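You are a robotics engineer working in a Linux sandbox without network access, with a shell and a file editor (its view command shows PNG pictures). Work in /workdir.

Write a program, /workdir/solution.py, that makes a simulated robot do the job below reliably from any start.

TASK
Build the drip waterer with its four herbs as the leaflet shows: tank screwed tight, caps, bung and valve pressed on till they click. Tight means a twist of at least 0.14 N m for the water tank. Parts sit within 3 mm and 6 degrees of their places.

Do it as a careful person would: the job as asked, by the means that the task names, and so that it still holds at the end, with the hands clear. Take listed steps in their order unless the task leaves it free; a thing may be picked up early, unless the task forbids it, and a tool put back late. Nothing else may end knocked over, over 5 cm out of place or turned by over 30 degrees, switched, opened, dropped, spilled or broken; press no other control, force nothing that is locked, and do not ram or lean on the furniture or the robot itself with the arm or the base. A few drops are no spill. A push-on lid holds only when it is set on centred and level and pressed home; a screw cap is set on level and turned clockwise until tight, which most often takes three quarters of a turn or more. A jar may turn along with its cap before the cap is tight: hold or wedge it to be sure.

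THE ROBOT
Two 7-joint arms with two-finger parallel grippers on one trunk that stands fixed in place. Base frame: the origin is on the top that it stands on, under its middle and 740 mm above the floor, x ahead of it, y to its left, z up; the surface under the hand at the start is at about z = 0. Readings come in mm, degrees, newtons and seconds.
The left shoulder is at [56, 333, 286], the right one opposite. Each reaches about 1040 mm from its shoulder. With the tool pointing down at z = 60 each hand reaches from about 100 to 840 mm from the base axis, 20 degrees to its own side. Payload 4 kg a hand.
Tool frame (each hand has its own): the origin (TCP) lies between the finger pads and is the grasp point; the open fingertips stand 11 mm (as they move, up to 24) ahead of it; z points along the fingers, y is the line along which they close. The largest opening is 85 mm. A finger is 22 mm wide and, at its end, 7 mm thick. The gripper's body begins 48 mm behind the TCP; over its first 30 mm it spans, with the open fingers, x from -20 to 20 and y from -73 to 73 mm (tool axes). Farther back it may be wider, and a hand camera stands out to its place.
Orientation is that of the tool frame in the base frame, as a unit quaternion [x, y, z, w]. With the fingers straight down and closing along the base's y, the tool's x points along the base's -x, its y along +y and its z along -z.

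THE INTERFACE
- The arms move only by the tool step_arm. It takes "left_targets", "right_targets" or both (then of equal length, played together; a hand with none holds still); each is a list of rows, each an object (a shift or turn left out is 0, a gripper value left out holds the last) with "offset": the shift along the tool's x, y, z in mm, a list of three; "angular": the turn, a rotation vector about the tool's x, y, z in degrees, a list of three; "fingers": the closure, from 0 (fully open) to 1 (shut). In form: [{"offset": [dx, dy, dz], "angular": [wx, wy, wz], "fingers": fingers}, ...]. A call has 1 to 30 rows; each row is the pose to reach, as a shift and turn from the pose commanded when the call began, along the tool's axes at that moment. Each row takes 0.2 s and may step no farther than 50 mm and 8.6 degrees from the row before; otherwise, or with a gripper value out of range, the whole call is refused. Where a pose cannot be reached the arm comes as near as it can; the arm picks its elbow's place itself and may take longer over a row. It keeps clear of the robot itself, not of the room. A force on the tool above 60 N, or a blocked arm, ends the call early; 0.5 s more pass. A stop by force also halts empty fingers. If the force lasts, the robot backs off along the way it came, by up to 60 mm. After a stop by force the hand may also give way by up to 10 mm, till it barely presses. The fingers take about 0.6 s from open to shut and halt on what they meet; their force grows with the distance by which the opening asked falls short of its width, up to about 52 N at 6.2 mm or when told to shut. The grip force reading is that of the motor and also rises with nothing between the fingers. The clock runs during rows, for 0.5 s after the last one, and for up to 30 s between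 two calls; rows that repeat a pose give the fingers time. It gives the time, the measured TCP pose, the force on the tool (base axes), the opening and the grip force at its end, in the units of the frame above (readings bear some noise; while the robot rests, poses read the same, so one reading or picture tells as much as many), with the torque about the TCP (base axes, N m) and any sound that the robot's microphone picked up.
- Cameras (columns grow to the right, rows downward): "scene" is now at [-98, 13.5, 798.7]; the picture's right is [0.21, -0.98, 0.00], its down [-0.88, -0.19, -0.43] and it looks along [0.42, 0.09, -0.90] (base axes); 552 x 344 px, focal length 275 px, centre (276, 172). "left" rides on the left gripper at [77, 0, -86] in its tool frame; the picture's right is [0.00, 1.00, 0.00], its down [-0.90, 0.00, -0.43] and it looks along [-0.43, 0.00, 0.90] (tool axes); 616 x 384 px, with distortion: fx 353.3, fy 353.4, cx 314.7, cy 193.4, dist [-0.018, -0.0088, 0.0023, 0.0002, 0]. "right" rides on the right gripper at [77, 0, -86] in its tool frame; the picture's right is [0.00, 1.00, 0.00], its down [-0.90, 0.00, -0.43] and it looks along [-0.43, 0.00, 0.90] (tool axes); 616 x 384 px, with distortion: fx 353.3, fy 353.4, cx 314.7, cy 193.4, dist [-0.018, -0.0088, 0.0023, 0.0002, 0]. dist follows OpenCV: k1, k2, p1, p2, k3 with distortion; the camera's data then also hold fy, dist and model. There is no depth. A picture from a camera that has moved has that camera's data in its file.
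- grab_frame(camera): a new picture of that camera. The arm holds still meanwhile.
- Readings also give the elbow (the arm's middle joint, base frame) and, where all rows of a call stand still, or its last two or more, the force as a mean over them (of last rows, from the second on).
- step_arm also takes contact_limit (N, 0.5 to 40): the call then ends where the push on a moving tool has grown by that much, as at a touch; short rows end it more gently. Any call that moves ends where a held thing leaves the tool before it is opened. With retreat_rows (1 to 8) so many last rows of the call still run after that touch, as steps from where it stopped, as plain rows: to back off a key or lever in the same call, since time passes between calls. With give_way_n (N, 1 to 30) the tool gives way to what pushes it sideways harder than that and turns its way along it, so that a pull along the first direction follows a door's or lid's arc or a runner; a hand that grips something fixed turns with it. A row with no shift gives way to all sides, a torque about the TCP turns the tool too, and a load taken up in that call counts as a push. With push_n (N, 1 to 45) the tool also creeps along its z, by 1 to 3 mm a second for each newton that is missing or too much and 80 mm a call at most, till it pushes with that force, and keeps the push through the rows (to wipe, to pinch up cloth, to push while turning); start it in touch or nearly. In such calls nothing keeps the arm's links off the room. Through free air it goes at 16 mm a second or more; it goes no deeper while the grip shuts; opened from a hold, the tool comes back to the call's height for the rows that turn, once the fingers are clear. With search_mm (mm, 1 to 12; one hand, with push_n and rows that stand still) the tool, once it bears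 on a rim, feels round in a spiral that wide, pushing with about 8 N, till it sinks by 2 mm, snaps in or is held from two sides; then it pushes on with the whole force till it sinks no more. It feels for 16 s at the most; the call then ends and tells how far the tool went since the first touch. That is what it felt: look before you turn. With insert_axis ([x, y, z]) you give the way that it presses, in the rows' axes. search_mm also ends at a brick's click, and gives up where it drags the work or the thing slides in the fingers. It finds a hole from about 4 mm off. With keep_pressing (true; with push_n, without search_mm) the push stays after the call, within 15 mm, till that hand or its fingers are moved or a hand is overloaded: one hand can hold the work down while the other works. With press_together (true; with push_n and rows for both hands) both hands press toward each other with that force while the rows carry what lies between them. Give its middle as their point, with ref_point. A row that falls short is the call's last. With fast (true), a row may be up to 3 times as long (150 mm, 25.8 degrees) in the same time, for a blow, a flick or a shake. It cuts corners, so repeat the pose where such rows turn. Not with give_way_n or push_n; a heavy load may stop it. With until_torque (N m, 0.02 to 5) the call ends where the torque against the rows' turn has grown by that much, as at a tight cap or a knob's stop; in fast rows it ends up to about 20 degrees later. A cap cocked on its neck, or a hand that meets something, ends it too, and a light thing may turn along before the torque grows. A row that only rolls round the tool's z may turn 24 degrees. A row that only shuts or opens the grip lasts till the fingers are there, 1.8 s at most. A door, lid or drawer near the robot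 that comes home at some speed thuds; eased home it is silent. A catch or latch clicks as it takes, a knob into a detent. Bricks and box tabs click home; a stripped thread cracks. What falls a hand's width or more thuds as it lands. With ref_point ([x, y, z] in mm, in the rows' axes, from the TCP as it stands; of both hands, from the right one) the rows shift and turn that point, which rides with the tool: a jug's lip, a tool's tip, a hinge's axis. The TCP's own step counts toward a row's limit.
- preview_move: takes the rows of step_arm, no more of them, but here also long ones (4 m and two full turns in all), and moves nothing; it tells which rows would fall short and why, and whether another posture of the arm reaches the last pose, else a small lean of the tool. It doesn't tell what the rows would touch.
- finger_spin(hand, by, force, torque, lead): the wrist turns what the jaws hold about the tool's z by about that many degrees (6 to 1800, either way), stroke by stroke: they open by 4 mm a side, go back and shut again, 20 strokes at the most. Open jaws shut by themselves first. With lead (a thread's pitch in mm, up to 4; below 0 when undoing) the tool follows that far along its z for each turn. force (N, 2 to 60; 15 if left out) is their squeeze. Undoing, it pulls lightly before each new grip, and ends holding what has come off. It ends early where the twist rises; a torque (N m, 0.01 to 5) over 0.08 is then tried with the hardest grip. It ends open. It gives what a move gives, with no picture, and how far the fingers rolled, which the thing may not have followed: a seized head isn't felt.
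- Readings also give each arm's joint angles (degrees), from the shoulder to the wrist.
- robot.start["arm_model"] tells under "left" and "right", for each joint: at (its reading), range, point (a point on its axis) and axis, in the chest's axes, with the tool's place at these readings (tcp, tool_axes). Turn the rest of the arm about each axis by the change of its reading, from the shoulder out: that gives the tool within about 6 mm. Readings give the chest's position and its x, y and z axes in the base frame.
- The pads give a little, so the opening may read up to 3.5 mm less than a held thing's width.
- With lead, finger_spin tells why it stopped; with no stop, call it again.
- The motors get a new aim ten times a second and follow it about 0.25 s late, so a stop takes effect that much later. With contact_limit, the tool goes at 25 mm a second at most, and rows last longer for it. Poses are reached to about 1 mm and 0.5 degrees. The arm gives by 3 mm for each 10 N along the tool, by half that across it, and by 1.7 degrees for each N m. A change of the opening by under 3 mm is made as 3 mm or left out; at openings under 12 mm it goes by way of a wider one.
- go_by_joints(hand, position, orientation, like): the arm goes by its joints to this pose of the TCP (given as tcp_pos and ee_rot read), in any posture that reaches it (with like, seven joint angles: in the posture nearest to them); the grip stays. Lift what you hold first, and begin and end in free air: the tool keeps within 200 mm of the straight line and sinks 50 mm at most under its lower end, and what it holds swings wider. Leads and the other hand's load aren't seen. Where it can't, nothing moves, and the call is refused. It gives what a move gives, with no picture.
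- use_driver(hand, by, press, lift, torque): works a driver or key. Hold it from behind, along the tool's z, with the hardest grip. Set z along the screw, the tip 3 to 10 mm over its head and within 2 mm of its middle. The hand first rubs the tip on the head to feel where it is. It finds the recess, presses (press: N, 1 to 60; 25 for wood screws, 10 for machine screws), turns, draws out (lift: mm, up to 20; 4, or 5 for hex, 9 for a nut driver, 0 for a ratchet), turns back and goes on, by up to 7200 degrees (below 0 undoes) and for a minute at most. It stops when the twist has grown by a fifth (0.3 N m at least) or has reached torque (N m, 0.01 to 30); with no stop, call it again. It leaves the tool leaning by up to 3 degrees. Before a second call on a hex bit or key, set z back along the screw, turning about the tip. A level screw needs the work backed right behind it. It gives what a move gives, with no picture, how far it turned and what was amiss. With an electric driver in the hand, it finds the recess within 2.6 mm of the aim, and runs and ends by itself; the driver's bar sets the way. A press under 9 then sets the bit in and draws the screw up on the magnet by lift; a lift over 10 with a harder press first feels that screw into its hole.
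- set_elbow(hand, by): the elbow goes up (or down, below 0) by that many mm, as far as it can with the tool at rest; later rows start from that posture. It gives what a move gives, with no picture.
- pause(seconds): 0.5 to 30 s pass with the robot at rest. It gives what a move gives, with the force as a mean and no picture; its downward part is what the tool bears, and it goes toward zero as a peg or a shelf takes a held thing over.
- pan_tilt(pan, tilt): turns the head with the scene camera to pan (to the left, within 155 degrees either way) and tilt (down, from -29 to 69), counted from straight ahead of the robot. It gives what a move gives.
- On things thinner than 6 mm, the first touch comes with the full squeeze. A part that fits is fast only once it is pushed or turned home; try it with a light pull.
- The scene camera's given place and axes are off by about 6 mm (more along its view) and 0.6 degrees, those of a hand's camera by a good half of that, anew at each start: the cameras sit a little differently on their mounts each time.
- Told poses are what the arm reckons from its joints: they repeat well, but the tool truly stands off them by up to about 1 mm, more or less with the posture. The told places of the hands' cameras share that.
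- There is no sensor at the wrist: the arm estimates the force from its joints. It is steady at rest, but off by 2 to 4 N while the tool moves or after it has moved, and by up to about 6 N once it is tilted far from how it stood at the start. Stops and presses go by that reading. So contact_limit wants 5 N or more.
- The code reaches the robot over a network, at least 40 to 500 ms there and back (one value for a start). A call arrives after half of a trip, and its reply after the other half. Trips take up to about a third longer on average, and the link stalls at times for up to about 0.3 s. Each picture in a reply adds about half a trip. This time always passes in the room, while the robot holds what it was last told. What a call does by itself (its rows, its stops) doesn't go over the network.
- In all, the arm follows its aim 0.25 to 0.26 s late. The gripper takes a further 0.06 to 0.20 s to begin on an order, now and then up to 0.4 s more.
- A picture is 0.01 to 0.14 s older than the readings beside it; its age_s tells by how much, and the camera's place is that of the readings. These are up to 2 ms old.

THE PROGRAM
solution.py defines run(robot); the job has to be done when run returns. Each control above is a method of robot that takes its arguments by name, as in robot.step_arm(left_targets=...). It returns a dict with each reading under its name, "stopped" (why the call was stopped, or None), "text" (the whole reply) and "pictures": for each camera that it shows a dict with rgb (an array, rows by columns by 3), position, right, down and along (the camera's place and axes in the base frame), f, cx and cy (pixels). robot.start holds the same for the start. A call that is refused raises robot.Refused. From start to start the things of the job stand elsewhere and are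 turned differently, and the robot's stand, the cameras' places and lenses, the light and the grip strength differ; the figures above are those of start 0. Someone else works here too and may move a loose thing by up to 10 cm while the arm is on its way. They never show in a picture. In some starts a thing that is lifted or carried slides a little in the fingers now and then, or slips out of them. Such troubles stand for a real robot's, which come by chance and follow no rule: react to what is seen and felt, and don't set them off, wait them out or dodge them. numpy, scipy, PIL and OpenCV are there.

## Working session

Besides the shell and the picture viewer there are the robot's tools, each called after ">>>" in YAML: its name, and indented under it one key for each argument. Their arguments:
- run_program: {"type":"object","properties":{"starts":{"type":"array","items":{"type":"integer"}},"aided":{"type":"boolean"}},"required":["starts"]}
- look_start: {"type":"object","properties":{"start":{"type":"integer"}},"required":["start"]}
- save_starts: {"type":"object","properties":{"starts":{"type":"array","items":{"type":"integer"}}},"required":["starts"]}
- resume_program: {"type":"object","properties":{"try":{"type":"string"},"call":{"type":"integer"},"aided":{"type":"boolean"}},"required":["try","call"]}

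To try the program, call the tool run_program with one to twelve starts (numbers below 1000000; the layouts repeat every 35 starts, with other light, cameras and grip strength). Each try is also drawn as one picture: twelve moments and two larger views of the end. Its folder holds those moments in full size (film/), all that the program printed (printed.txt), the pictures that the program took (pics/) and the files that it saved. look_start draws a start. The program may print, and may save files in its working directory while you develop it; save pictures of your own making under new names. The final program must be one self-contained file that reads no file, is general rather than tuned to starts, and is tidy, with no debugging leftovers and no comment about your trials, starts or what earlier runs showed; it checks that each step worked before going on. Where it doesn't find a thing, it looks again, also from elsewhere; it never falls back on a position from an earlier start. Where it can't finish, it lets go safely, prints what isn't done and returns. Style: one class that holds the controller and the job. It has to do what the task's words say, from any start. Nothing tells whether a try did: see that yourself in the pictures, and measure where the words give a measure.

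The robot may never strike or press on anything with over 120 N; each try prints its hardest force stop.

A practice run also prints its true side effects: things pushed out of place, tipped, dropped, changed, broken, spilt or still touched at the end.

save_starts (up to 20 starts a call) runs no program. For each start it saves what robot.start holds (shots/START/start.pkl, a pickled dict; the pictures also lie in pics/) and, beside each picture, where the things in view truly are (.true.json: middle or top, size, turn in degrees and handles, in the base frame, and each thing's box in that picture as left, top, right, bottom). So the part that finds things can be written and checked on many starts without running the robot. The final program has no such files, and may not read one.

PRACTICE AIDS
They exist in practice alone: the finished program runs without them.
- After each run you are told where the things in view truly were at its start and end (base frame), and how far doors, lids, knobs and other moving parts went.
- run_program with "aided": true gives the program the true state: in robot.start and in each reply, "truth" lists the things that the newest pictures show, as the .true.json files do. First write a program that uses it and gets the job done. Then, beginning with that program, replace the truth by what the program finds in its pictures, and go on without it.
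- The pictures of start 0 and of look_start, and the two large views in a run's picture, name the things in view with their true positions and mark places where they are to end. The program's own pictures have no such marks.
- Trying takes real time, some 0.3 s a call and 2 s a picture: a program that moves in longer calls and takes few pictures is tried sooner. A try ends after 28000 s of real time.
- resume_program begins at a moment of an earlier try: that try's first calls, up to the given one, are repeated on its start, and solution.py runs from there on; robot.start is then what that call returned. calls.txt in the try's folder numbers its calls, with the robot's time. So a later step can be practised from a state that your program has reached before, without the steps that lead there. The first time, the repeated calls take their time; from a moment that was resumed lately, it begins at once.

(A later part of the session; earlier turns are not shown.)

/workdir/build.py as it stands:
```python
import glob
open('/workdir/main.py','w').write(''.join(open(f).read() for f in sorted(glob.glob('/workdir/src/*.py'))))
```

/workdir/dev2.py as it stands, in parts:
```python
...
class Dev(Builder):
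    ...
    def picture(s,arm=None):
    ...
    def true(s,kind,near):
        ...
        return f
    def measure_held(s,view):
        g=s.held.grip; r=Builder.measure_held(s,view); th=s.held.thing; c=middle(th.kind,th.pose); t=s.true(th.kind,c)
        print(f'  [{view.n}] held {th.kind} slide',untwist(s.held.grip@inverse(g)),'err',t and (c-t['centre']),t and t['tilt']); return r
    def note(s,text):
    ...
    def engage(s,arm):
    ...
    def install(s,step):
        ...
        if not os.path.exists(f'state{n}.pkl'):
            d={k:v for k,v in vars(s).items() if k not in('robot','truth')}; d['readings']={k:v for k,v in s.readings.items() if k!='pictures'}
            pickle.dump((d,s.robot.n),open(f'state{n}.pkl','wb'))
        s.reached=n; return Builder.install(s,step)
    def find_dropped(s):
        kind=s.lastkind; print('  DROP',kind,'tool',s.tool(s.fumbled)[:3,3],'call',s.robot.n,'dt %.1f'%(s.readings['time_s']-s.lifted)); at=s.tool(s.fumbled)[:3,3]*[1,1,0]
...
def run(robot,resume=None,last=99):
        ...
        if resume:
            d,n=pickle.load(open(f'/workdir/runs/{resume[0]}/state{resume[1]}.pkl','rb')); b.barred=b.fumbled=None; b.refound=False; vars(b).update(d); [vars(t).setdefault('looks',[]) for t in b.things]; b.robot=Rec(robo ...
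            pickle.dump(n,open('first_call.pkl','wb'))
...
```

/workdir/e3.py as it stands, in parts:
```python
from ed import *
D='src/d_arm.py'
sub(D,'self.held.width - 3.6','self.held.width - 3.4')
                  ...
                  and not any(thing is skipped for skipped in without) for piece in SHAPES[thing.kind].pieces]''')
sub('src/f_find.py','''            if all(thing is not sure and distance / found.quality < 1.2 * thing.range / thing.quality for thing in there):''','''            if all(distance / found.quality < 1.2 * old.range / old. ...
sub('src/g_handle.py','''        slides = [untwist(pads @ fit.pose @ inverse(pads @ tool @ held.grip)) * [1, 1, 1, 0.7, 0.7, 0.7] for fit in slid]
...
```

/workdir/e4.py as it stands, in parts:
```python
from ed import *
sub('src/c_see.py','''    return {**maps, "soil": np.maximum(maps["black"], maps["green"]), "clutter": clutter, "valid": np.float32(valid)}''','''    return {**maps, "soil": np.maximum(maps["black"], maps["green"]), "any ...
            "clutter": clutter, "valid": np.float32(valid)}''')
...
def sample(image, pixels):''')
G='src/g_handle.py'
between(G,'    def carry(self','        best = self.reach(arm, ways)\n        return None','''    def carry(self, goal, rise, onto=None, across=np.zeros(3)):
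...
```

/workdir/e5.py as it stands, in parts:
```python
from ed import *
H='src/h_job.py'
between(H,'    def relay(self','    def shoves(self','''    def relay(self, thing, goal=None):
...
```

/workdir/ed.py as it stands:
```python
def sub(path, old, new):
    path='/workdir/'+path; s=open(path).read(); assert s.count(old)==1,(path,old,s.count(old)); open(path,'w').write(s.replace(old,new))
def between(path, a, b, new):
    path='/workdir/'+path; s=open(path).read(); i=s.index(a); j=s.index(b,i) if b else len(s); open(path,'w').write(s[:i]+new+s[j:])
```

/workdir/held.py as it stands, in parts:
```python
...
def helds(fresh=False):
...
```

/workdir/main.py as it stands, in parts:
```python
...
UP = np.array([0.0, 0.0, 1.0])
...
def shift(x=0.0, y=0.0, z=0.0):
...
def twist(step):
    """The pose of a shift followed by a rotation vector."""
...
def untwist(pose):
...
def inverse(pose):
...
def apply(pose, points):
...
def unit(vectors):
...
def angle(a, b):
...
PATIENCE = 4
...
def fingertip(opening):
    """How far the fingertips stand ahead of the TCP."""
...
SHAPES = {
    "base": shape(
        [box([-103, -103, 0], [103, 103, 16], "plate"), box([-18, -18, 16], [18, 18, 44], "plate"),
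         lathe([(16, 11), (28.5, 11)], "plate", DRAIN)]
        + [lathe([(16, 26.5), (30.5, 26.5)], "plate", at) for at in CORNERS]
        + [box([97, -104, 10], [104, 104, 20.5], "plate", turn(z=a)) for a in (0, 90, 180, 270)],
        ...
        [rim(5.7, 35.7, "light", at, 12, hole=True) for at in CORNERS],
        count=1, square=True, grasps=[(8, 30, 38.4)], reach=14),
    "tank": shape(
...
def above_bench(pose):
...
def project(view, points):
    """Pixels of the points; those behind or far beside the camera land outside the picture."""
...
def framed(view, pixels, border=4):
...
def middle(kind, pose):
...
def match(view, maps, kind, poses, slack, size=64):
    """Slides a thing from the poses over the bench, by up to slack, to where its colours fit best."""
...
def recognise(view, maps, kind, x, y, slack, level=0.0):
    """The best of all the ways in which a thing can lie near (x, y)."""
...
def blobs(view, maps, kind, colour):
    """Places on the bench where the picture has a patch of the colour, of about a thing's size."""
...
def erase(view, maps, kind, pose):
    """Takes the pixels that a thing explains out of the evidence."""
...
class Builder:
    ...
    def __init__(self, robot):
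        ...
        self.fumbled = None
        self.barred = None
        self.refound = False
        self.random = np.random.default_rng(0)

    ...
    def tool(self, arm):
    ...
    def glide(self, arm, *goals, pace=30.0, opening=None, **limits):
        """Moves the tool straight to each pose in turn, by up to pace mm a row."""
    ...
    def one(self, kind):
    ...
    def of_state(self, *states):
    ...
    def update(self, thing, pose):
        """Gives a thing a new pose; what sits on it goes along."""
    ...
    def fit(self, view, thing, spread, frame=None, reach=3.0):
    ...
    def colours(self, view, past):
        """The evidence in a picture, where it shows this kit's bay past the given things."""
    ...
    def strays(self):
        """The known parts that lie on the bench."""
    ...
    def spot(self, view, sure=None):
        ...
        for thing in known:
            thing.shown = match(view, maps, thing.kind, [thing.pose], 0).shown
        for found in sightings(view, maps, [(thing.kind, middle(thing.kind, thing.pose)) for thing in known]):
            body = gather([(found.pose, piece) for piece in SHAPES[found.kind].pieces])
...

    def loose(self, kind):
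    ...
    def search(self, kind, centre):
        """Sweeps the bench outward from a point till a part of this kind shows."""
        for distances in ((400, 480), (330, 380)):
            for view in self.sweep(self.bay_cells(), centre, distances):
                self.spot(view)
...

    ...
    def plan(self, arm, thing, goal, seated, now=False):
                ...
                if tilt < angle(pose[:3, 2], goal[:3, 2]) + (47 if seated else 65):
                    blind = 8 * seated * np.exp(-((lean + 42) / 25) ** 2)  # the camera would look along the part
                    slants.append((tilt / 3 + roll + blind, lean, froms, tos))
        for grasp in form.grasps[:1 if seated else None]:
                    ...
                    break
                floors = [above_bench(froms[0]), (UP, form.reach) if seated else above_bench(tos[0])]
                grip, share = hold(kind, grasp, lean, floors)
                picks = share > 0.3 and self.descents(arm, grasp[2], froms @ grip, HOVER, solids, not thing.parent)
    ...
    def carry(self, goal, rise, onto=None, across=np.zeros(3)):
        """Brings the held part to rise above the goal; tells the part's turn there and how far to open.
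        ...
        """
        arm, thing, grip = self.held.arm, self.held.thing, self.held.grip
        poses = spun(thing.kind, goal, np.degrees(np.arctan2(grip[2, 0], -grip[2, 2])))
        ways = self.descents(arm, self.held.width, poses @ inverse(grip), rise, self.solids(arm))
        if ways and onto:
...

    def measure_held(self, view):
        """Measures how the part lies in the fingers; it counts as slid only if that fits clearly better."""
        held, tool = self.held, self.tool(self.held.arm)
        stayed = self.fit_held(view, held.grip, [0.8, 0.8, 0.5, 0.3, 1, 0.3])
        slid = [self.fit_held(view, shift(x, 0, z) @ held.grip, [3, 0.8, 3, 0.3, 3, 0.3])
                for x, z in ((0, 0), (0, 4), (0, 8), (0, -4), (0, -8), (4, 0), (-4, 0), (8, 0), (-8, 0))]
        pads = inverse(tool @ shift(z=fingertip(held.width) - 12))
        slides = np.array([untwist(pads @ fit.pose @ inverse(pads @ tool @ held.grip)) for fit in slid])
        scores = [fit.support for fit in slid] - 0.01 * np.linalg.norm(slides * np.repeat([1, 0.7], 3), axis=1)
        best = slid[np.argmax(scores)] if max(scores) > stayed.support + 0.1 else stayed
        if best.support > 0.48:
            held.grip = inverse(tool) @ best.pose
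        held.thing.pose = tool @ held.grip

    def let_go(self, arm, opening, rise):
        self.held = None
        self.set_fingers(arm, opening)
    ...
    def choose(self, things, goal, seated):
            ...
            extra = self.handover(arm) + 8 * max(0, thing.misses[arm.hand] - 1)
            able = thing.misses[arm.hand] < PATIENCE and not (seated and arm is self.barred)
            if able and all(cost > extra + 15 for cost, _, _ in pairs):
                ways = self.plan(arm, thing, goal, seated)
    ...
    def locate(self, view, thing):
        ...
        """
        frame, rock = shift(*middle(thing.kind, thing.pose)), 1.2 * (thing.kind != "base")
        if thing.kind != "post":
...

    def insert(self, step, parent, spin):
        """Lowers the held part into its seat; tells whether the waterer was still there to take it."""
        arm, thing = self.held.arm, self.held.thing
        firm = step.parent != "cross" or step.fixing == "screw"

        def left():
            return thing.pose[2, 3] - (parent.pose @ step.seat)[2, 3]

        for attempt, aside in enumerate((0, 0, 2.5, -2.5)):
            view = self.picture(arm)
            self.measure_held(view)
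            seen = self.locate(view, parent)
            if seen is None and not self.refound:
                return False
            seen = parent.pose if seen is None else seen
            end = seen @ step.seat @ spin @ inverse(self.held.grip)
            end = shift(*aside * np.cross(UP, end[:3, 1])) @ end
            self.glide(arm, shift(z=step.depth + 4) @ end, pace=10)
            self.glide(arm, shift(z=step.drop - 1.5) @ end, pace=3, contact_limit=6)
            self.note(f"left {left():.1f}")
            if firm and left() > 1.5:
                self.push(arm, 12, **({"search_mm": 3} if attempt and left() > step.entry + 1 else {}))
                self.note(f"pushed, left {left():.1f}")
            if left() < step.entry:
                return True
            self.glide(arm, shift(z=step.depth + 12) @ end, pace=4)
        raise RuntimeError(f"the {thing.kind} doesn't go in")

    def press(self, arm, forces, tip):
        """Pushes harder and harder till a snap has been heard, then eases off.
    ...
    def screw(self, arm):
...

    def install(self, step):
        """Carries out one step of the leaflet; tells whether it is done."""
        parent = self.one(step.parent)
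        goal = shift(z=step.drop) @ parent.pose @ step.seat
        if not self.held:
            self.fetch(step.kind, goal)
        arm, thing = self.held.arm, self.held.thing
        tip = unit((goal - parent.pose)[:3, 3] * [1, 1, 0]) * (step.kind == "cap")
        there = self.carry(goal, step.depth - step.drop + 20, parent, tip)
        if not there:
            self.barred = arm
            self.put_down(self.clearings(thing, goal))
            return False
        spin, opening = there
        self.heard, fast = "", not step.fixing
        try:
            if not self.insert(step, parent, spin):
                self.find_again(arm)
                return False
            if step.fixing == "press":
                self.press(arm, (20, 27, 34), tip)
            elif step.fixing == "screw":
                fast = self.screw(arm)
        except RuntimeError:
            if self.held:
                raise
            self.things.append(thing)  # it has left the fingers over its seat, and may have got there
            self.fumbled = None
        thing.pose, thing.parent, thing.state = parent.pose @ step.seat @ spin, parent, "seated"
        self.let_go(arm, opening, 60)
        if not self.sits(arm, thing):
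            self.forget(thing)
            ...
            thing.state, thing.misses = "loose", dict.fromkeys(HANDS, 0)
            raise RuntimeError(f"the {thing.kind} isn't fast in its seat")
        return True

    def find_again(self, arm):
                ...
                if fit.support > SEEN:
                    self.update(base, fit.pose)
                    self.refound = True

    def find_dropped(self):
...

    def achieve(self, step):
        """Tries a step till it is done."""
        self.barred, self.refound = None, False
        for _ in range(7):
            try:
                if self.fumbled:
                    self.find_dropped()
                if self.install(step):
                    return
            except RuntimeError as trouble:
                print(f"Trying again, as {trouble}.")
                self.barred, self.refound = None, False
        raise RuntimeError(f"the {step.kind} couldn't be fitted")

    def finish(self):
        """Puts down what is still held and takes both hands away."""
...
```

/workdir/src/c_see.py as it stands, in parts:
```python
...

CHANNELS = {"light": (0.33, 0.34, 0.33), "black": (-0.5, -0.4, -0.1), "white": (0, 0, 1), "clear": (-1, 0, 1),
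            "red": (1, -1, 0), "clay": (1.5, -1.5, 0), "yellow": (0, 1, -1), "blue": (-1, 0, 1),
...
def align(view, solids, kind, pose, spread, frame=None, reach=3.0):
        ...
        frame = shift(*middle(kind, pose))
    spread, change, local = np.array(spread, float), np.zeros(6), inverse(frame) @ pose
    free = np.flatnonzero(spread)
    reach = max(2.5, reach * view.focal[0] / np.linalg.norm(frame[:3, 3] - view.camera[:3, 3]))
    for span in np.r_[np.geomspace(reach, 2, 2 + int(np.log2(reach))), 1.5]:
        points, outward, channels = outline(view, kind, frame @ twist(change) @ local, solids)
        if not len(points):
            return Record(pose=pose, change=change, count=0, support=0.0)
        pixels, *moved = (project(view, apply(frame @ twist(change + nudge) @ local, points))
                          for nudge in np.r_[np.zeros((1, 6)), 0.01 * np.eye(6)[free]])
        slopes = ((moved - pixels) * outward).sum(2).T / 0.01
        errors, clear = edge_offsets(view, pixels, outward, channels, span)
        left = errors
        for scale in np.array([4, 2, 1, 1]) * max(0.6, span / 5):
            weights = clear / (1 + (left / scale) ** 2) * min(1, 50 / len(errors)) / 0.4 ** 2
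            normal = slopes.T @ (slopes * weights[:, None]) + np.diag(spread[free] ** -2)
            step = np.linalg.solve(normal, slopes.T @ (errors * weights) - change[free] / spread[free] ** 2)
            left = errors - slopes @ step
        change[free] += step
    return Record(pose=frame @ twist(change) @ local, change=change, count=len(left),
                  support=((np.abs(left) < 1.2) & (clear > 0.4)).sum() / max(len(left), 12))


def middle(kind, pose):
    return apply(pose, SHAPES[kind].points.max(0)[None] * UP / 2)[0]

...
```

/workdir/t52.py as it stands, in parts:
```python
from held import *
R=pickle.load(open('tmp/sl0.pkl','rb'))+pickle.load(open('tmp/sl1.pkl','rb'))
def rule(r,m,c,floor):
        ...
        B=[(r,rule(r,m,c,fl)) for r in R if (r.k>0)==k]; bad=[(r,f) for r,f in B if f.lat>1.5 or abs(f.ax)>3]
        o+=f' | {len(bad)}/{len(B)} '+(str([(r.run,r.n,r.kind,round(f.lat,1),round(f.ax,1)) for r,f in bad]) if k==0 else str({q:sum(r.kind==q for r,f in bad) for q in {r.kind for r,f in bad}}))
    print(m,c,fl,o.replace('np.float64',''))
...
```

```bash
cd /workdir && cat > t62.py <<'EOF'
from rp import *
b=load('034_start44',15); L=b.robot.L; ims=[]
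print([(t.kind,middle(t.kind,t.pose).round().tolist(),round(float(t.quality),2)) for t in b.of_state('loose')])
for n in (50,54,546,549,552,556):
    h=L[n-1][1]['camera']; b.readings.update(L[n-2][2]); v=mkview(L[n-1][2]['pictures'][h]); v.arm=b.arms[h]; v.camera=b.tool(v.arm)@v.arm.mount
    maps=b.colours(v,b.strays()); f=recognise(v,maps,'tank',390,426,30); u=project(v,np.array([[390,426,30.]]))[0].astype(int)
    print(n,u,'q %.2f shown %.2f'%(f.quality,f.shown),middle('tank',f.pose),f.pose[:3,2],[p[:2].round().tolist() for c in('green','clear') for p in blobs(v,maps,'tank',c)])
    sl=np.s_[max(u[1]-70,0):u[1]+70,max(u[0]-70,0):u[0]+70]
    for im in (v.rgb[...,::-1],np.dstack([maps['clear'],maps['green'],maps['valid']])*127+128): ims.append(cv2.resize(np.uint8(im[sl].clip(0,255)),(240,240)))
mont(ims,'tmp/a.png',6)
EOF
OMP_NUM_THREADS=1 python3 t62.py
```

```text
[('strainer', [430.0, 290.0, 16.0], 0.95), ('lid', [390.0, 189.0, 15.0], 0.96), ('valve', [445.0, 65.0, 9.0], 0.78), ('strainer', [364.0, 417.0, 16.0], 0.9)]
50 [503 382] q 0.00 shown 0.00 [361.2 464.3  50. ] [0. 0. 1.] [[217.0, 347.0], [385.0, 184.0], [430.0, 288.0], [390.0, 1.0]]
54 [ 49 -24] q 0.14 shown 0.15 [389.7 422.1  29.5] [-1.  -0.3  0. ] [[210.0, 369.0], [354.0, 430.0]]
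546 [-35 107] q 0.02 shown 0.03 [352.5 455.   29.5] [ 0.4 -0.9  0. ] [[389.0, 185.0], [433.0, 291.0]]
549 [ 190 -339] q 0.00 shown 0.00 [276.  402.5  29.5] [ 1.  -0.2  0. ] [[-48.0, 228.0]]
552 [256 -57] q 0.00 shown 0.00 [412.3 425.1  29.5] [-0.9  0.5  0. ] [[385.0, 192.0], [421.0, 284.0]]
556 [-152  -95] q 0.00 shown 0.00 [311.  211.6  50. ] [0. 0. 1.] [[-48.0, 223.0], [-49.0, -296.0], [-50.0, -102.0]]
```

View /workdir/tmp/a.png

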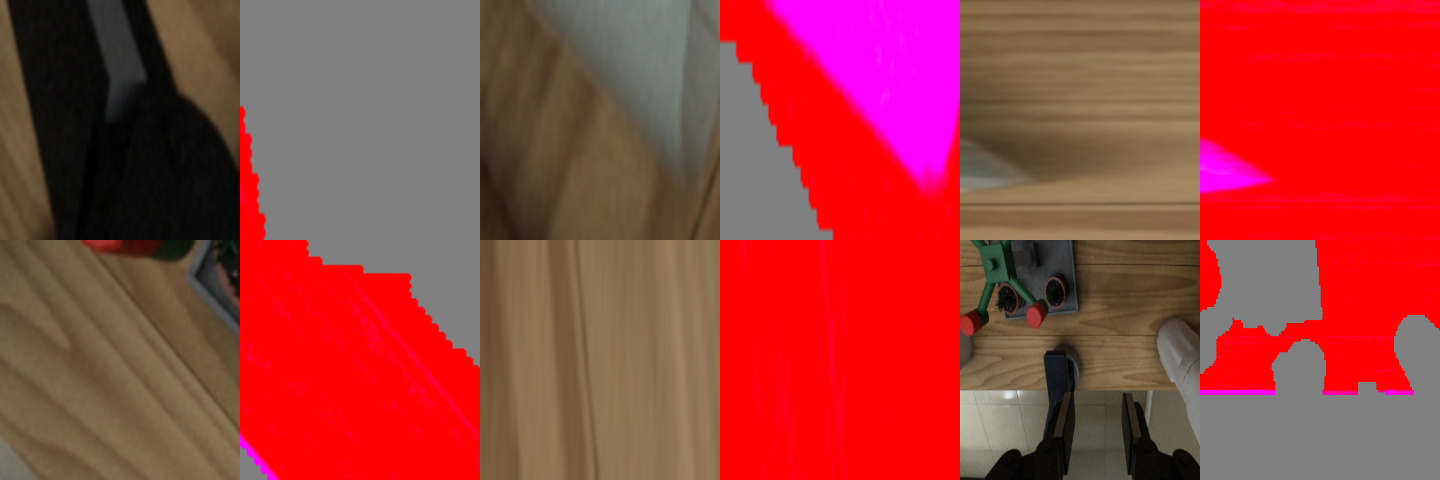

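```bash
cd /workdir && cat > t62.py <<'EOF'
from rp import *
b=load('034_start44',15); L=b.robot.L; ims=[]
print([(t.range,t.quality) for t in b.loose('strainer')])
for n in [i+1 for i,l in enumerate(L) if l[0]=='grab_frame' and l[1]['camera']!='scene']:
    h=L[n-1][1]['camera']; 
    if 'time_s' not in L[n-2][2] or 120<n<517: continue
    b.readings.update(L[n-2][2]); v=mkview(L[n-1][2]['pictures'][h]); v.arm=b.arms[h]; v.camera=b.tool(v.arm)@v.arm.mount
    u=project(v,np.array([[390,426,30.]])); 
    if not framed(v,u,10)[0]: continue
    u=u[0].astype(int); maps=b.colours(v,b.strays()); f=recognise(v,maps,'tank',390,426,30); g=recognise(v,maps,'strainer',364,417,20)
    print(n,u,'d %.0f'%np.linalg.norm(v.camera[:3,3]-[390,426,30]),'tank q %.2f shown %.2f area %.0f'%(f.quality,f.shown,f.area),'| strainer q %.2f shown %.2f area %.0f'%(g.quality,g.shown,g.area))
    sl=np.s_[max(u[1]-70,0):u[1]+70,max(u[0]-70,0):u[0]+70]
    for im in (v.rgb[...,::-1],np.dstack([maps['clear'],maps['green'],maps['valid']])*127+128): ims.append(cv2.resize(np.uint8(im[sl].clip(0,255)),(200,200)))
mont(ims[:16],'tmp/a.png',8)
EOF
OMP_NUM_THREADS=1 python3 t62.py
```

```text
[(np.float64(424.3029890939158), np.float32(0.95483136)), (np.float64(312.3493767977135), np.float32(0.89896))]
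15 [382 370] d 629 tank q 0.74 shown 0.81 area 2099 | strainer q 0.71 shown 0.94 area 930
18 [ 48 240] d 553 tank q 0.81 shown 0.97 area 3971 | strainer q 0.62 shown 1.00 area 1316
34 [ 54 287] d 654 tank q 0.40 shown 0.62 area 1487 | strainer q 0.38 shown 0.89 area 617
41 [255 238] d 514 tank q 0.84 shown 1.00 area 2754 | strainer q 0.68 shown 1.00 area 960
74 [352 251] d 420 tank q 0.82 shown 1.00 area 3898 | strainer q 0.68 shown 1.00 area 1448
543 [251 248] d 393 tank q 0.13 shown 0.30 area 736 | strainer q 0.02 shown 0.33 area 63
601 [152 255] d 426 tank q 0.08 shown 0.27 area 455 | strainer q -0.21 shown 0.00 area -537
608 [301 133] d 370 tank q 0.89 shown 1.00 area 5314 | strainer q 0.68 shown 1.00 area 1726
632 [243 347] d 538 tank q 0.74 shown 0.92 area 2818 | strainer q 0.61 shown 0.99 area 1022
648 [159 181] d 384 tank q 0.80 shown 0.97 area 5672 | strainer q 0.66 shown 1.00 area 1981
693 [492 253] d 352 tank q 0.38 shown 0.54 area 3564 | strainer q 0.74 shown 0.98 area 3097
771 [ 97 101] d 410 tank q 0.78 shown 0.95 area 6052 | strainer q 0.63 shown 1.00 area 2175
790 [237 320] d 345 tank q 0.78 shown 0.97 area 6793 | strainer q 0.63 shown 1.00 area 2369
```

View /workdir/tmp/a.png

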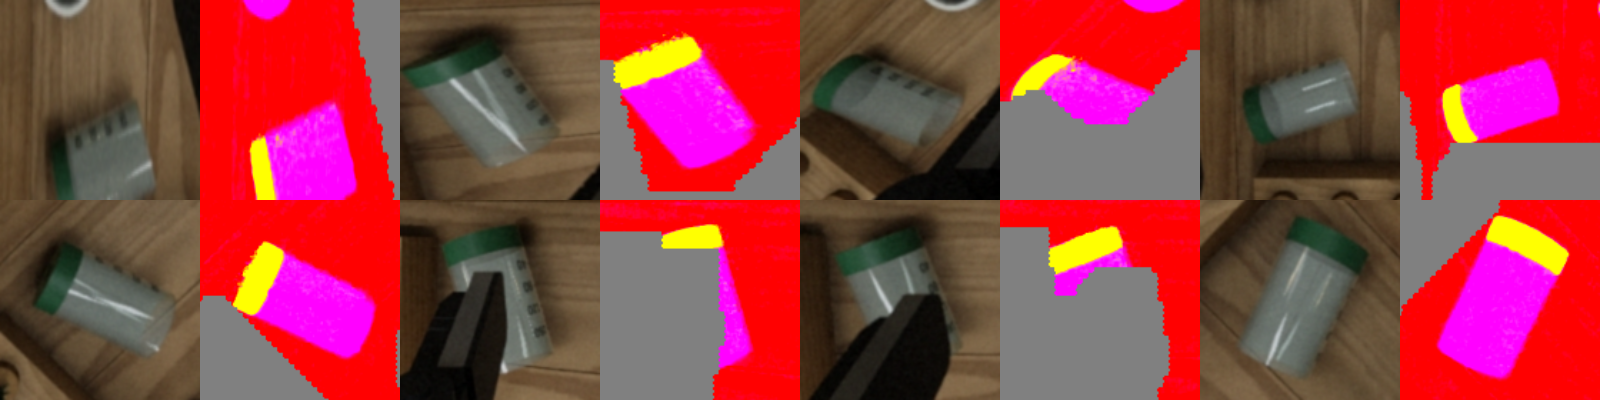

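```bash
cd /workdir && cat > e7.py <<'EOF'
from ed import *
C='src/c_see.py'
between(C,'    spread, change, local = np.array(spread, float)','def middle(kind','''    spread, change, local = np.array(spread, float), np.zeros(6), inverse(frame) @ pose
    free, sharpness = np.flatnonzero(spread), view.focal[0] / np.linalg.norm(frame[:3, 3] - view.camera[:3, 3])
    # One more unknown moves all edges outward alike, so that a slightly wrong size isn't read as distance.
    stiffness, reach = np.r_[spread[free], SWELL[0] + SWELL[1] * sharpness] ** -2, max(2.5, reach * sharpness)
    for span in np.r_[np.geomspace(reach, 2, 2 + int(np.log2(reach))), 1.5]:
        points, outward, channels = outline(view, kind, frame @ twist(change) @ local, solids)
        if not len(points):
            return Record(pose=pose, change=change, count=0, support=0.0)
        pixels, *moved = (project(view, apply(frame @ twist(change + nudge) @ local, points))
                          for nudge in np.r_[np.zeros((1, 6)), 0.01 * np.eye(6)[free]])
        slopes = np.c_[((moved - pixels) * outward).sum(2).T / 0.01, np.ones(len(points))]
        errors, clear = edge_offsets(view, pixels, outward, channels, span)
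        left = errors
        for scale in np.array([4, 2, 1, 1]) * max(0.6, span / 5):
            weights = clear / (1 + (left / scale) ** 2) * min(1, 50 / len(errors)) / (SWELL[2] + SWELL[3] * sharpness) ** 2
            normal = slopes.T @ (slopes * weights[:, None]) + np.diag(stiffness)
            step = np.linalg.solve(normal, slopes.T @ (errors * weights) - np.r_[change[free], 0] * stiffness)
            left = errors - slopes @ step
        change[free] += step[:-1]
    return Record(pose=frame @ twist(change) @ local, change=change, count=len(left), swell=step[-1]/sharpness,
                  support=((np.abs(left) < 1.2) & (clear > 0.4)).sum() / max(len(left), 12))


''')
sub(C,'CHANNELS = {"light"','SWELL = [0.1, 0.1, 0.4, 0]\nCHANNELS = {"light"')
EOF
python3 e7.py && python3 build.py && cat > t63.py <<'EOF'
from held import *
import sys
H=[r for r in helds(len(sys.argv)>1) if r.true and r.run>='031']
for r in H: r.e0=r.tool[:3,:3].T@(middle(r.kind,r.pose)-r.true['centre']); r.v=load(r)
H=[r for r in H if np.linalg.norm(r.e0)<2.6 and abs(angle(r.pose[:3,2],UP)-r.true['tilt'])<2.5]
K=sorted({r.kind for r in H}); print(K,[sum(r.kind==k for r in H) for k in K])
def rep(name,P):
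    o=name.ljust(34)
    for k in K:
        E=np.array([np.r_[(middle(r.kind,p)-r.true['centre']),angle(p[:3,2],r.pose[:3,2])] for r,p in zip(H,P) if r.kind==k]); o+=' %.1f/%.1f/%.1f'%(np.sqrt((E[:,:2]**2).sum(1).mean()),np.sqrt((E[:,2]**2).mean()),np.sqrt((E[:,3]**2).mean()))
    print(o)
rep('nominal',[r.pose for r in H])
for sw,sp in (([.001,0,.4,0],1),([.1,.1,.4,0],1),([.1,.1,.3,.2],1),([.1,.1,.3,.2],.5),([.1,.05,.3,.4],.6)):
    main.SWELL[:]=sw; F=[align(r.v,r.solids,r.kind,r.pose,[0.8,0.8,0.5,0.3,sp,0.3],r.frame) for r in H]; rep(str(sw)+str(sp),[f.pose for f in F])
    if sw==[.1,.1,.4,0]: print('swell',{k:round(float(np.median([f.swell for r,f in zip(H,F) if r.kind==k])),2) for k in K})
EOF
OMP_NUM_THREADS=1 python3 t63.py fresh
```

```text
['bung', 'cap', 'cross', 'dripper', 'herb', 'lid', 'post', 'strainer', 'tank', 'valve'] [16, 50, 14, 62, 71, 12, 15, 12, 19, 16]
nominal                            0.7/0.6/0.0 0.8/0.4/0.0 0.6/0.5/0.0 0.8/0.8/0.0 0.7/0.4/0.0 0.6/0.4/0.0 0.6/0.5/0.0 0.8/0.5/0.0 0.8/0.5/0.0 0.8/0.8/0.0
[0.001, 0, 0.4, 0]1                0.6/0.5/1.7 1.1/1.2/4.0 0.5/0.5/0.3 1.0/1.2/1.9 0.8/0.5/1.5 0.8/1.0/0.9 0.6/0.8/0.6 1.0/0.7/1.5 0.9/0.4/0.9 1.3/0.8/1.4
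[0.1, 0.1, 0.4, 0]1                0.5/0.5/1.4 0.6/0.4/3.2 0.5/0.5/0.3 1.1/1.0/1.7 0.8/0.6/1.3 0.6/0.9/0.8 0.6/0.6/0.5 0.7/0.6/0.6 1.1/0.5/1.0 1.1/0.8/1.5
swell {'bung': 0.03, 'cap': 0.1, 'cross': 0.0, 'dripper': 0.0, 'herb': 0.11, 'lid': -0.33, 'post': -0.01, 'strainer': -0.24, 'tank': -0.3, 'valve': 0.04}
[0.1, 0.1, 0.3, 0.2]1              0.6/0.5/0.7 0.6/0.4/1.6 0.5/0.4/0.3 0.7/0.8/0.8 0.7/0.5/1.0 0.5/0.4/0.5 0.6/0.5/0.4 0.7/0.5/0.6 0.8/0.3/0.5 0.8/0.8/0.6
[0.1, 0.1, 0.3, 0.2]0.5            0.6/0.5/0.3 0.6/0.4/0.6 0.5/0.5/0.3 0.7/0.8/0.4 0.7/0.5/0.7 0.5/0.4/0.2 0.6/0.5/0.4 0.7/0.5/0.4 0.8/0.3/0.4 0.8/0.8/0.2
[0.1, 0.05, 0.3, 0.4]0.6           0.6/0.5/0.2 0.7/0.4/0.3 0.5/0.4/0.3 0.7/0.7/0.2 0.7/0.4/0.6 0.6/0.4/0.1 0.6/0.5/0.3 0.8/0.4/0.3 0.8/0.3/0.2 0.7/0.8/0.1
```

```bash
cd /workdir && cat > t64.py <<'EOF'
from held import *
import sys,time
main.SWELL[:]=[.1,.1,.3,.2]
H=[r for r in helds() if r.true and r.run>='031']; part=int(sys.argv[1]); rng=np.random.default_rng(part); out=[]
ST=[(0,0,0),(0,4,0),(0,8,0),(0,12,0),(0,-4,0),(0,-8,0),(4,0,0),(-4,0,0),(8,0,0),(-8,0,0),(0,0,7),(0,0,-7),(0,6,7),(0,6,-7)]
for i,r in enumerate(H):
    if i%2!=part: continue
    v=load(r); e0=middle(r.kind,r.pose)-r.true['centre']; real=np.linalg.norm(e0)>2.6 or abs(angle(r.pose[:3,2],UP)-r.true['tilt'])>2.5
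    for k in ((0,) if real else (0,1)):
        a=rng.uniform(0,6.3); d=rng.uniform(3,9)*k; S=twist([d*np.cos(a),0,d*np.sin(a),0,rng.uniform(-9,9)*k*(rng.random()<.5),0]); p0=r.frame@inverse(S)@inverse(r.frame)@r.pose
        F=[align(v,r.solids,r.kind,p0,[0.8,0.8,0.5,0.3,.6,0.3],r.frame)]+[align(v,r.solids,r.kind,r.frame@twist([x,0,z,0,w,0])@inverse(r.frame)@p0,[3,0.8,3,0.3,4,0.3],r.frame) for x,z,w in ST]
        out.append(Record(run=r.run,n=r.n,kind=r.kind,k=2 if real else k,F=[Record(support=f.support,slide=untwist(inverse(r.frame)@f.pose@inverse(p0)@r.frame),
           lat=np.linalg.norm((middle(r.kind,f.pose)-r.true['centre'])[:2]),ax=(middle(r.kind,f.pose)-r.true['centre'])[2],rot=abs(angle(f.pose[:3,2],UP)-r.true['tilt']) if real else angle(f.pose[:3,2],r.pose[:3,2])) for f in F]))
pickle.dump(out,open(f'tmp/sl{part}.pkl','wb'))
EOF
export OMP_NUM_THREADS=1; time (python3 t64.py 0 & python3 t64.py 1; wait); cat > t65.py <<'EOF'
from held import *
R=pickle.load(open('tmp/sl0.pkl','rb'))+pickle.load(open('tmp/sl1.pkl','rb'))
def rule(r,m,c,n):
    st=r.F[0]; sc=lambda f:f.support-c*np.linalg.norm(f.slide*[1,1,1,.7,.7,.7]); sl=max(r.F[1:n+1],key=sc)
    return sl if sc(sl)>st.support+m and sl.support>.48 else st
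for m,c,n in ((.1,.01,10),(.1,.01,14),(.05,.01,14),(.05,.015,14),(.03,.01,14),(.0,.015,14),(0.02,.02,14)):
    o=''
    for k in (0,1,2):
        B=[(r,rule(r,m,c,n)) for r in R if r.k==k]; bad=[(r,f) for r,f in B if f.lat>2 or abs(f.ax)>3 or f.rot>4]
        o+=f' | {len(bad)}/{len(B)} '+(str([(r.run,r.n,r.kind,round(f.lat,1),round(f.ax,1),round(f.rot)) for r,f in bad][:5]) if k!=1 else str({q:sum(r.kind==q for r,f in bad) for q in {r.kind for r,f in bad}}))
    print(m,c,n,o.replace('np.float64','').replace("'",''))
EOF
python3 t65.py
```

```text
0.1 0.01 10  | 3/287 [(033_14, 453, cap, (0.9), (1.5), 5), (034_36, 300, dripper, (3.3), (-1.8), 3), (034_44, 340, dripper, (3.4), (-0.8), 2)] | 112/287 {cap: 20, lid: 2, post: 5, bung: 11, dripper: 43, tank: 4, strainer: 4, valve: 11, herb: 12} | 4/18 [(031_1, 308, herb, (0.6), (1.1), 11), (033_14, 301, post, (2.4), (-2.7), 1), (033_8, 392, dripper, (1.7), (1.0), 6), (034_36, 344, dripper, (8.6), (-0.0), 10)]
0.1 0.01 14  | 4/287 [(033_14, 453, cap, (0.9), (1.5), 5), (034_36, 300, dripper, (3.3), (-1.8), 3), (031_1, 465, dripper, (2.6), (-3.3), 2), (034_44, 340, dripper, (3.4), (-0.8), 2)] | 111/287 {cap: 20, lid: 2, post: 5, bung: 10, dripper: 42, tank: 5, strainer: 3, valve: 11, herb: 13} | 4/18 [(031_1, 308, herb, (0.6), (1.1), 11), (033_14, 301, post, (2.4), (-2.7), 1), (033_8, 392, dripper, (1.7), (1.0), 6), (034_36, 344, dripper, (8.6), (-0.0), 10)]
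0.05 0.01 14  | 7/287 [(033_14, 389, dripper, (4.5), (-0.8), 3), (033_14, 453, cap, (0.9), (1.5), 5), (034_19, 303, dripper, (2.0), (0.8), 1), (034_36, 300, dripper, (3.3), (-1.8), 3), (031_1, 465, dripper, (2.6), (-3.3), 2)] | 101/287 {cap: 19, lid: 2, post: 4, bung: 9, dripper: 41, tank: 5, strainer: 2, valve: 11, herb: 8} | 5/18 [(031_1, 308, herb, (0.6), (1.1), 11), (033_14, 301, post, (2.4), (-2.7), 1), (033_8, 392, dripper, (1.7), (1.0), 6), (034_36, 344, dripper, (8.6), (-0.0), 10), (034_38, 318, dripper, (3.1), (0.4), 1)]
0.05 0.015 14  | 3/287 [(034_19, 303, dripper, (2.0), (0.8), 1), (034_36, 300, dripper, (3.3), (-1.8), 3), (034_44, 340, dripper, (3.4), (-0.8), 2)] | 107/287 {cap: 20, lid: 2, post: 5, bung: 10, dripper: 40, tank: 5, strainer: 3, valve: 11, herb: 11} | 5/18 [(031_1, 308, herb, (0.6), (1.1), 11), (033_14, 301, post, (2.4), (-2.7), 1), (033_8, 392, dripper, (1.7), (1.0), 6), (034_36, 344, dripper, (8.6), (-0.0), 10), (034_38, 318, dripper, (3.1), (0.4), 1)]
0.03 0.01 14  | 10/287 [(031_1, 440, dripper, (2.7), (-0.4), 2), (033_14, 341, dripper, (0.7), (-3.0), 2), (033_14, 389, dripper, (4.5), (-0.8), 3), (033_14, 453, cap, (0.9), (1.5), 5), (034_19, 303, dripper, (2.0), (0.8), 1)] | 100/287 {cap: 19, lid: 2, post: 4, bung: 8, dripper: 41, tank: 5, strainer: 2, valve: 11, herb: 8} | 3/18 [(031_1, 308, herb, (0.6), (1.1), 11), (033_14, 301, post, (2.4), (-2.7), 1), (034_38, 318, dripper, (3.1), (0.4), 1)]
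0.0 0.015 14  | 9/287 [(031_1, 440, dripper, (2.7), (-0.4), 2), (033_1, 295, herb, (3.6), (2.3), 1), (033_14, 341, dripper, (0.7), (-3.0), 2), (033_14, 389, dripper, (4.5), (-0.8), 3), (034_19, 303, dripper, (2.0), (0.8), 1)] | 99/287 {cap: 19, lid: 2, post: 4, bung: 8, dripper: 40, tank: 5, strainer: 2, valve: 11, herb: 8} | 3/18 [(031_1, 308, herb, (0.5), (0.3), 9), (033_14, 301, post, (2.4), (-2.7), 1), (034_38, 318, dripper, (3.1), (0.4), 1)]
0.02 0.02 14  | 3/287 [(034_19, 303, dripper, (2.0), (0.8), 1), (034_36, 300, dripper, (3.2), (-0.8), 1), (034_44, 340, dripper, (3.4), (-0.8), 2)] | 109/287 {cap: 20, lid: 2, post: 5, bung: 10, dripper: 42, tank: 5, strainer: 3, valve: 11, herb: 11} | 5/18 [(031_1, 308, herb, (0.6), (1.1), 11), (033_14, 301, post, (2.4), (-2.7), 1), (033_8, 392, dripper, (1.7), (1.0), 6), (034_36, 344, dripper, (8.6), (-0.0), 10), (034_38, 318, dripper, (3.1), (0.4), 1)]
real	6m13.284s
user	10m37.792s
sys	0m12.419s
```

```bash
cd /workdir && cat > t66.py <<'EOF'
from vt import *
import glob,sys
R=[]
for d in sorted(glob.glob('runs/034_start*'))[int(sys.argv[1])::4]:
    R+=[r for r in fits(d) if r.who in('locate','confirm','measure_base','sits') and r.true and r.fit.support>.55 and np.linalg.norm(middle(r.kind,r.fit.pose)-r.true['centre'])<8]
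S={}
for sw in ([.001,0,.4,0],[.1,.1,.3,.2],[.1,.1,.3,.1]):
    main.SWELL[:]=sw
    for r in R:
        f=align(r.view,r.solids,r.kind,r.pose,r.spread,r.frame,r.reach); e=middle(r.kind,f.pose)-r.true['centre']
        S.setdefault((r.who,r.kind),{}).setdefault(str(sw),[]).append([np.linalg.norm(e[:2]),e[2],angle(f.pose[:3,2],UP)-r.true['tilt'],f.support])
pickle.dump(S,open(f'tmp/s{sys.argv[1]}.pkl','wb'))
EOF
export OMP_NUM_THREADS=1; (python3 t66.py 0; python3 t66.py 2) & (python3 t66.py 1; python3 t66.py 3); wait; python3 - <<'EOF'
import pickle,numpy as np
S={}
for i in range(4):
    for k,d in pickle.load(open(f'/workdir/tmp/s{i}.pkl','rb')).items():
        for s,v in d.items(): S.setdefault(k,{}).setdefault(s,[]).extend(v)
for k,d in sorted(S.items()): print(str(k).ljust(28),len(v:=list(d.values())[0]),*[' | %.2f %.2f %.2f min %.2f'%(*np.sqrt((np.array(v)[:,:3]**2).mean(0)),np.array(v)[:,3].min()) for v in d.values()])
EOF
```

```text
bash:  8642 Killed                     python3 t66.py 1
bash:  8640 Killed                     ( python3 t66.py 1; python3 t66.py 3 )
Traceback (most recent call last):
  File "<stdin>", line 4, in <module>
FileNotFoundError: [Errno 2] No such file or directory: '/workdir/tmp/s1.pkl'
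```

```bash
cd /workdir && free -g | head -2; export OMP_NUM_THREADS=1; python3 t66.py 1; python3 t66.py 3; python3 - <<'EOF'
import pickle,numpy as np,os
S={}
for i in range(4):
    if not os.path.exists(f'/workdir/tmp/s{i}.pkl'): continue
    for k,d in pickle.load(open(f'/workdir/tmp/s{i}.pkl','rb')).items():
        for s,v in d.items(): S.setdefault(k,{}).setdefault(s,[]).extend(v)
for k,d in sorted(S.items()): print(str(k).ljust(28),len(v:=list(d.values())[0]),*[' | %.2f %.2f %.2f min %.2f'%(*np.sqrt((np.array(v)[:,:3]**2).mean(0)),np.array(v)[:,3].min()) for v in d.values()])
EOF
du -sh runs; df -h /workdir | tail -1
```

```text
               total        used        free      shared  buff/cache   available
Mem:               3           0           3           0           0           3
('confirm', 'post')          10  | 1.43 0.00 0.00 min 0.76  | 1.40 0.00 0.00 min 0.79  | 1.39 0.00 0.00 min 0.79
('confirm', 'valve')         1  | 3.82 1.50 7.00 min 1.00  | 3.80 1.50 7.00 min 1.00  | 3.80 1.50 7.00 min 1.00
('locate', 'base')           73  | 1.16 0.74 0.00 min 0.66  | 1.15 0.52 0.00 min 0.62  | 1.15 0.63 0.00 min 0.65
('locate', 'cross')          81  | 1.06 0.62 0.75 min 0.69  | 1.03 0.43 0.60 min 0.77  | 1.04 0.48 0.62 min 0.74
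('locate', 'lid')            11  | 1.24 0.58 2.64 min 0.58  | 1.35 0.55 2.09 min 0.58  | 1.29 0.59 2.38 min 0.58
('locate', 'strainer')       8  | 0.97 0.52 1.92 min 0.90  | 0.80 0.30 0.99 min 0.84  | 0.95 0.40 1.39 min 0.88
('locate', 'tank')           8  | 2.20 0.48 1.96 min 0.86  | 1.57 0.65 1.47 min 0.76  | 1.52 1.07 1.49 min 0.78
('measure_base', 'base')     10  | 1.47 0.00 0.00 min 0.94  | 1.47 0.00 0.00 min 0.94  | 1.47 0.00 0.00 min 0.94
('sits', 'bung')             10  | 1.64 2.68 4.46 min 0.89  | 1.11 1.11 2.65 min 0.88  | 1.07 1.24 3.50 min 0.89
('sits', 'cap')              36  | 1.80 3.40 3.82 min 0.91  | 0.97 1.69 2.39 min 0.88  | 1.05 1.87 3.05 min 0.89
('sits', 'cross')            9  | 1.00 0.70 0.73 min 0.90  | 1.01 0.73 0.65 min 0.90  | 1.00 0.73 0.71 min 0.90
('sits', 'dripper')          36  | 1.44 1.82 3.20 min 0.71  | 1.10 1.44 1.48 min 0.47  | 1.21 1.42 1.97 min 0.57
('sits', 'herb')             40  | 1.07 1.46 1.59 min 0.71  | 1.14 1.69 1.04 min 0.66  | 1.22 1.84 1.44 min 0.71
('sits', 'lid')              8  | 0.79 0.69 0.87 min 0.86  | 0.77 0.75 0.73 min 0.92  | 0.80 1.11 0.81 min 0.93
('sits', 'post')             9  | 1.54 0.71 1.16 min 0.84  | 1.40 0.53 0.95 min 0.85  | 1.54 0.53 1.09 min 0.84
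('sits', 'strainer')         8  | 0.87 0.75 1.59 min 0.85  | 0.94 1.16 1.38 min 0.85  | 1.02 1.36 1.64 min 0.74
('sits', 'tank')             7  | 2.04 0.36 1.80 min 0.67  | 1.14 0.77 1.16 min 0.74  | 1.19 0.81 1.23 min 0.75
('sits', 'valve')            9  | 1.83 2.34 3.65 min 0.81  | 1.68 2.35 3.83 min 0.81  | 1.63 2.25 3.58 min 0.81
23G	runs
/dev/vda        252G   26G   56G  32% /
```

```bash
cd /workdir && find runs -name 'state*.pkl' -size +3M -delete; rm -rf runs/0[012]*/pics runs/0[012]*/film runs/03[0-3]*/pics; du -sh runs; cat > e8.py <<'EOF'
from ed import *
C='src/c_see.py'
sub(C,'SWELL = [0.1, 0.1, 0.4, 0]\n','')
sub(C,'''    free, sharpness = np.flatnonzero(spread), view.focal[0] / np.linalg.norm(frame[:3, 3] - view.camera[:3, 3])
    # One more unknown moves all edges outward alike, so that a slightly wrong size isn't read as distance.
    stiffness, reach = np.r_[spread[free], SWELL[0] + SWELL[1] * sharpness] ** -2, max(2.5, reach * sharpness)
''','''    free, zoom = np.flatnonzero(spread), view.focal[0] / np.linalg.norm(frame[:3, 3] - view.camera[:3, 3])
    # One more unknown moves all edges outward alike, so that a slightly wrong size isn't read as distance.
    stiffness, reach = np.r_[spread[free], 0.1 + 0.1 * zoom] ** -2, max(2.5, reach * zoom)
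''')
sub(C,'(SWELL[2] + SWELL[3] * sharpness) ** 2','(0.3 + 0.2 * zoom) ** 2')
sub(C,' swell=step[-1]/sharpness,','')
B='src/b_kit.py'
sub(B,'count=1, square=True, grasps=[(8, 30, 38.4)], reach=14),','count=1, square=True, grasps=[(20, 30, 38.4)], reach=22),')
G='src/g_handle.py'
sub(G,'''                    blind = 8 * seated * np.exp(-((lean + 42) / 25) ** 2)  # the camera would look along the part
''','''                    blind = 22 * seated * np.exp(-((lean + 52) / 28) ** 2)  # the fingers would hide the seat
''')
sub(G,'''                floors = [above_bench(froms[0]), (UP, form.reach) if seated else above_bench(tos[0])]
''','''                high = seated or kind == "cross"  # held any lower, the cross's arms wedge on the fingers
                floors = [above_bench(froms[0]), (UP, form.reach) if high else above_bench(tos[0])]
''')
between(G,'    def measure_held','    def let_go','''    def measure_held(self, view):
        """Measures how the part lies in the fingers; tells whether it has slid, which has to fit clearly better."""
        held, tool = self.held, self.tool(self.held.arm)
        stayed = self.fit_held(view, held.grip, [0.8, 0.8, 0.5, 0.3, 0.6, 0.3])
        starts = [shift(z=z) for z in range(-8, 13, 4)] + [shift(x=x) for x in (-8, -4, 4, 8)]
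        fits = [self.fit_held(view, start @ held.grip, [3, 0.8, 3, 0.3, 4, 0.3]) for start in starts]
        pads = inverse(tool @ shift(z=fingertip(held.width) - 12))
        slides = np.array([untwist(pads @ fit.pose @ inverse(pads @ tool @ held.grip)) for fit in fits])
        scores = [fit.support for fit in fits] - 0.015 * np.linalg.norm(slides * np.repeat([1, 0.7], 3), axis=1)
        slid = max(scores) > max(stayed.support + 0.05, 0.4)
        if slid or stayed.support > 0.48:
            held.grip = inverse(tool) @ (fits[np.argmax(scores)] if slid else stayed).pose
        held.thing.pose = tool @ held.grip
        return slid

''')
F='src/f_find.py'
sub(F,'''            thing.shown = match(view, maps, thing.kind, [thing.pose], 0).shown
''','''            seen = match(view, maps, thing.kind, [thing.pose], 0)
            thing.shown = seen.shown
            if 2.5 * seen.quality > seen.shown < 0.7:  # the bit that shows mustn't be taken for something else
                erase(view, maps, thing.kind, thing.pose)
''')
sub(F,'''        for distances in ((400, 480), (330, 380)):
''','''        for thing in self.strays():
            thing.range = 1000.0
        for distances in ((400, 480), (330, 380)):
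''')
H='src/h_job.py'
sub(H,'''        frame, rock = shift(*middle(thing.kind, thing.pose)), 1.2 * (thing.kind != "base")''','''        frame, rock = shift(*middle(thing.kind, thing.pose)), {"base": 0, "cross": 1.2}.get(thing.kind, 0.4)''')
between(H,'    def insert(self','    def press(self','''    def insert(self, step, parent, spin):
        """Lowers the held part into its seat; tells what was amiss, if anything."""
        arm, thing = self.held.arm, self.held.thing
        firm = step.parent != "cross" or step.fixing == "screw"

        def left():
            return thing.pose[2, 3] - (parent.pose @ step.seat)[2, 3]

        for attempt, aside in enumerate((0, 0, 2.5, -2.5)):
            view = self.picture(arm)
            if self.measure_held(view) and SHAPES[thing.kind].size < 30 and "has slid" not in self.amiss:
                return "has slid"
            seen = self.locate(view, parent)
            if seen is None and "finds no seat" not in self.amiss:
                return "finds no seat"
            end = (parent.pose if seen is None else seen) @ step.seat @ spin @ inverse(self.held.grip)
            end = shift(*aside * np.cross(UP, end[:3, 1])) @ end
            self.glide(arm, shift(z=step.depth + 4) @ end, pace=10)
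            self.glide(arm, shift(z=step.drop - 1.5) @ end, pace=3, contact_limit=6)
            self.note(f"left {left():.1f}")
            if firm and left() > 1.5:
                self.push(arm, 12, **({"search_mm": 3} if attempt and left() > step.entry + 1 else {}))
                self.note(f"pushed, left {left():.1f}")
            if left() < step.entry:
                return None
            self.glide(arm, shift(z=step.depth + 20) @ end, pace=4)
        return "doesn't go in"

''')
between(H,'    def install(self','        if not self.sits(arm','''    def install(self, step):
        """Carries out one step of the leaflet."""
        parent = self.one(step.parent)
        goal = shift(z=step.drop) @ parent.pose @ step.seat
        if not self.held:
            self.fetch(step.kind, goal)
        arm, thing = self.held.arm, self.held.thing
        tip = unit((goal - parent.pose)[:3, 3] * [1, 1, 0]) * (step.kind == "cap")
        there = self.carry(goal, step.depth - step.drop + 20, parent, tip)
        self.heard, fast, amiss = "", not step.fixing, None
        try:
            amiss = self.insert(step, parent, there[0]) if there else f"can't get there in the {arm.hand} hand"
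            if not amiss and step.fixing == "press":
                self.press(arm, (20, 27, 34), tip)
            elif not amiss and step.fixing == "screw":
                fast = self.screw(arm)
        except RuntimeError:
            if self.held:
                raise
            self.things.append(thing)  # it has left the fingers over its seat, and may have got there
            self.fumbled = None
        if amiss:
            self.amiss.append(amiss)
            if amiss != "finds no seat":
                self.put_down(self.clearings(thing, goal))
            if amiss == "finds no seat" or self.amiss.count("doesn't go in") == 2:
                self.find_again(arm)
            raise RuntimeError(f"the {thing.kind} {amiss}")
        thing.pose, thing.parent, thing.state = parent.pose @ step.seat @ there[0], parent, "seated"
        self.let_go(arm, there[1], 60)
''')
sub(H,'''isn't fast in its seat")
        return True
''','''isn't fast in its seat")
''')
sub(H,'''                    self.update(base, fit.pose)
                    self.refound = True
''','''                    self.update(base, fit.pose)
''')
between(H,'    def achieve(self','    def finish','''    def achieve(self, step):
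        """Tries a step till it is done."""
        self.amiss = []
        for _ in range(8):
            try:
                if self.fumbled:
                    self.find_dropped()
                return self.install(step)
            except RuntimeError as trouble:
                print(f"Trying again, as {trouble}.")
        raise RuntimeError(f"the {step.kind} couldn't be fitted")

''')
sub(H,'''            able = thing.misses[arm.hand] < PATIENCE and not (seated and arm is self.barred)
            if able and all(''','''            extra += 200 * (seated and any(arm.hand in amiss for amiss in self.amiss))
            if thing.misses[arm.hand] < PATIENCE and all(''')
sub('src/d_arm.py','        self.barred = None\n        self.refound = False\n','        self.amiss = []\n')
sub(G,'''        arm, thing, grip = self.held.arm, self.held.thing, self.held.grip
''','''        arm, thing, grip = self.held.arm, self.held.thing, self.held.grip
        self.engage(arm)
''')
sub('dev2.py',"b.barred=b.fumbled=None; b.refound=False;","b.amiss=[]; b.fumbled=None;")
sub('dev2.py',"if k!='pictures'}\n","if k!='pictures'}\n            keep=[t.looks for t in s.things]\n            for t in s.things: t.looks=[]\n")
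sub('dev2.py',"open(f'state{n}.pkl','wb'))\n","open(f'state{n}.pkl','wb'))\n            for t,l in zip(s.things,keep): t.looks=l\n")
sub('dev2.py',"print(f'  [{view.n}] held {th.kind} slide',","print(f'  [{view.n}] held {th.kind}','SLID' if r else 'slide',")
EOF
python3 e8.py && python3 build.py && python3 -c "import dev2" && awk 'length>120' main.py; grep -n "barred\|refound" main.py
```

```text
3.4G	runs
```

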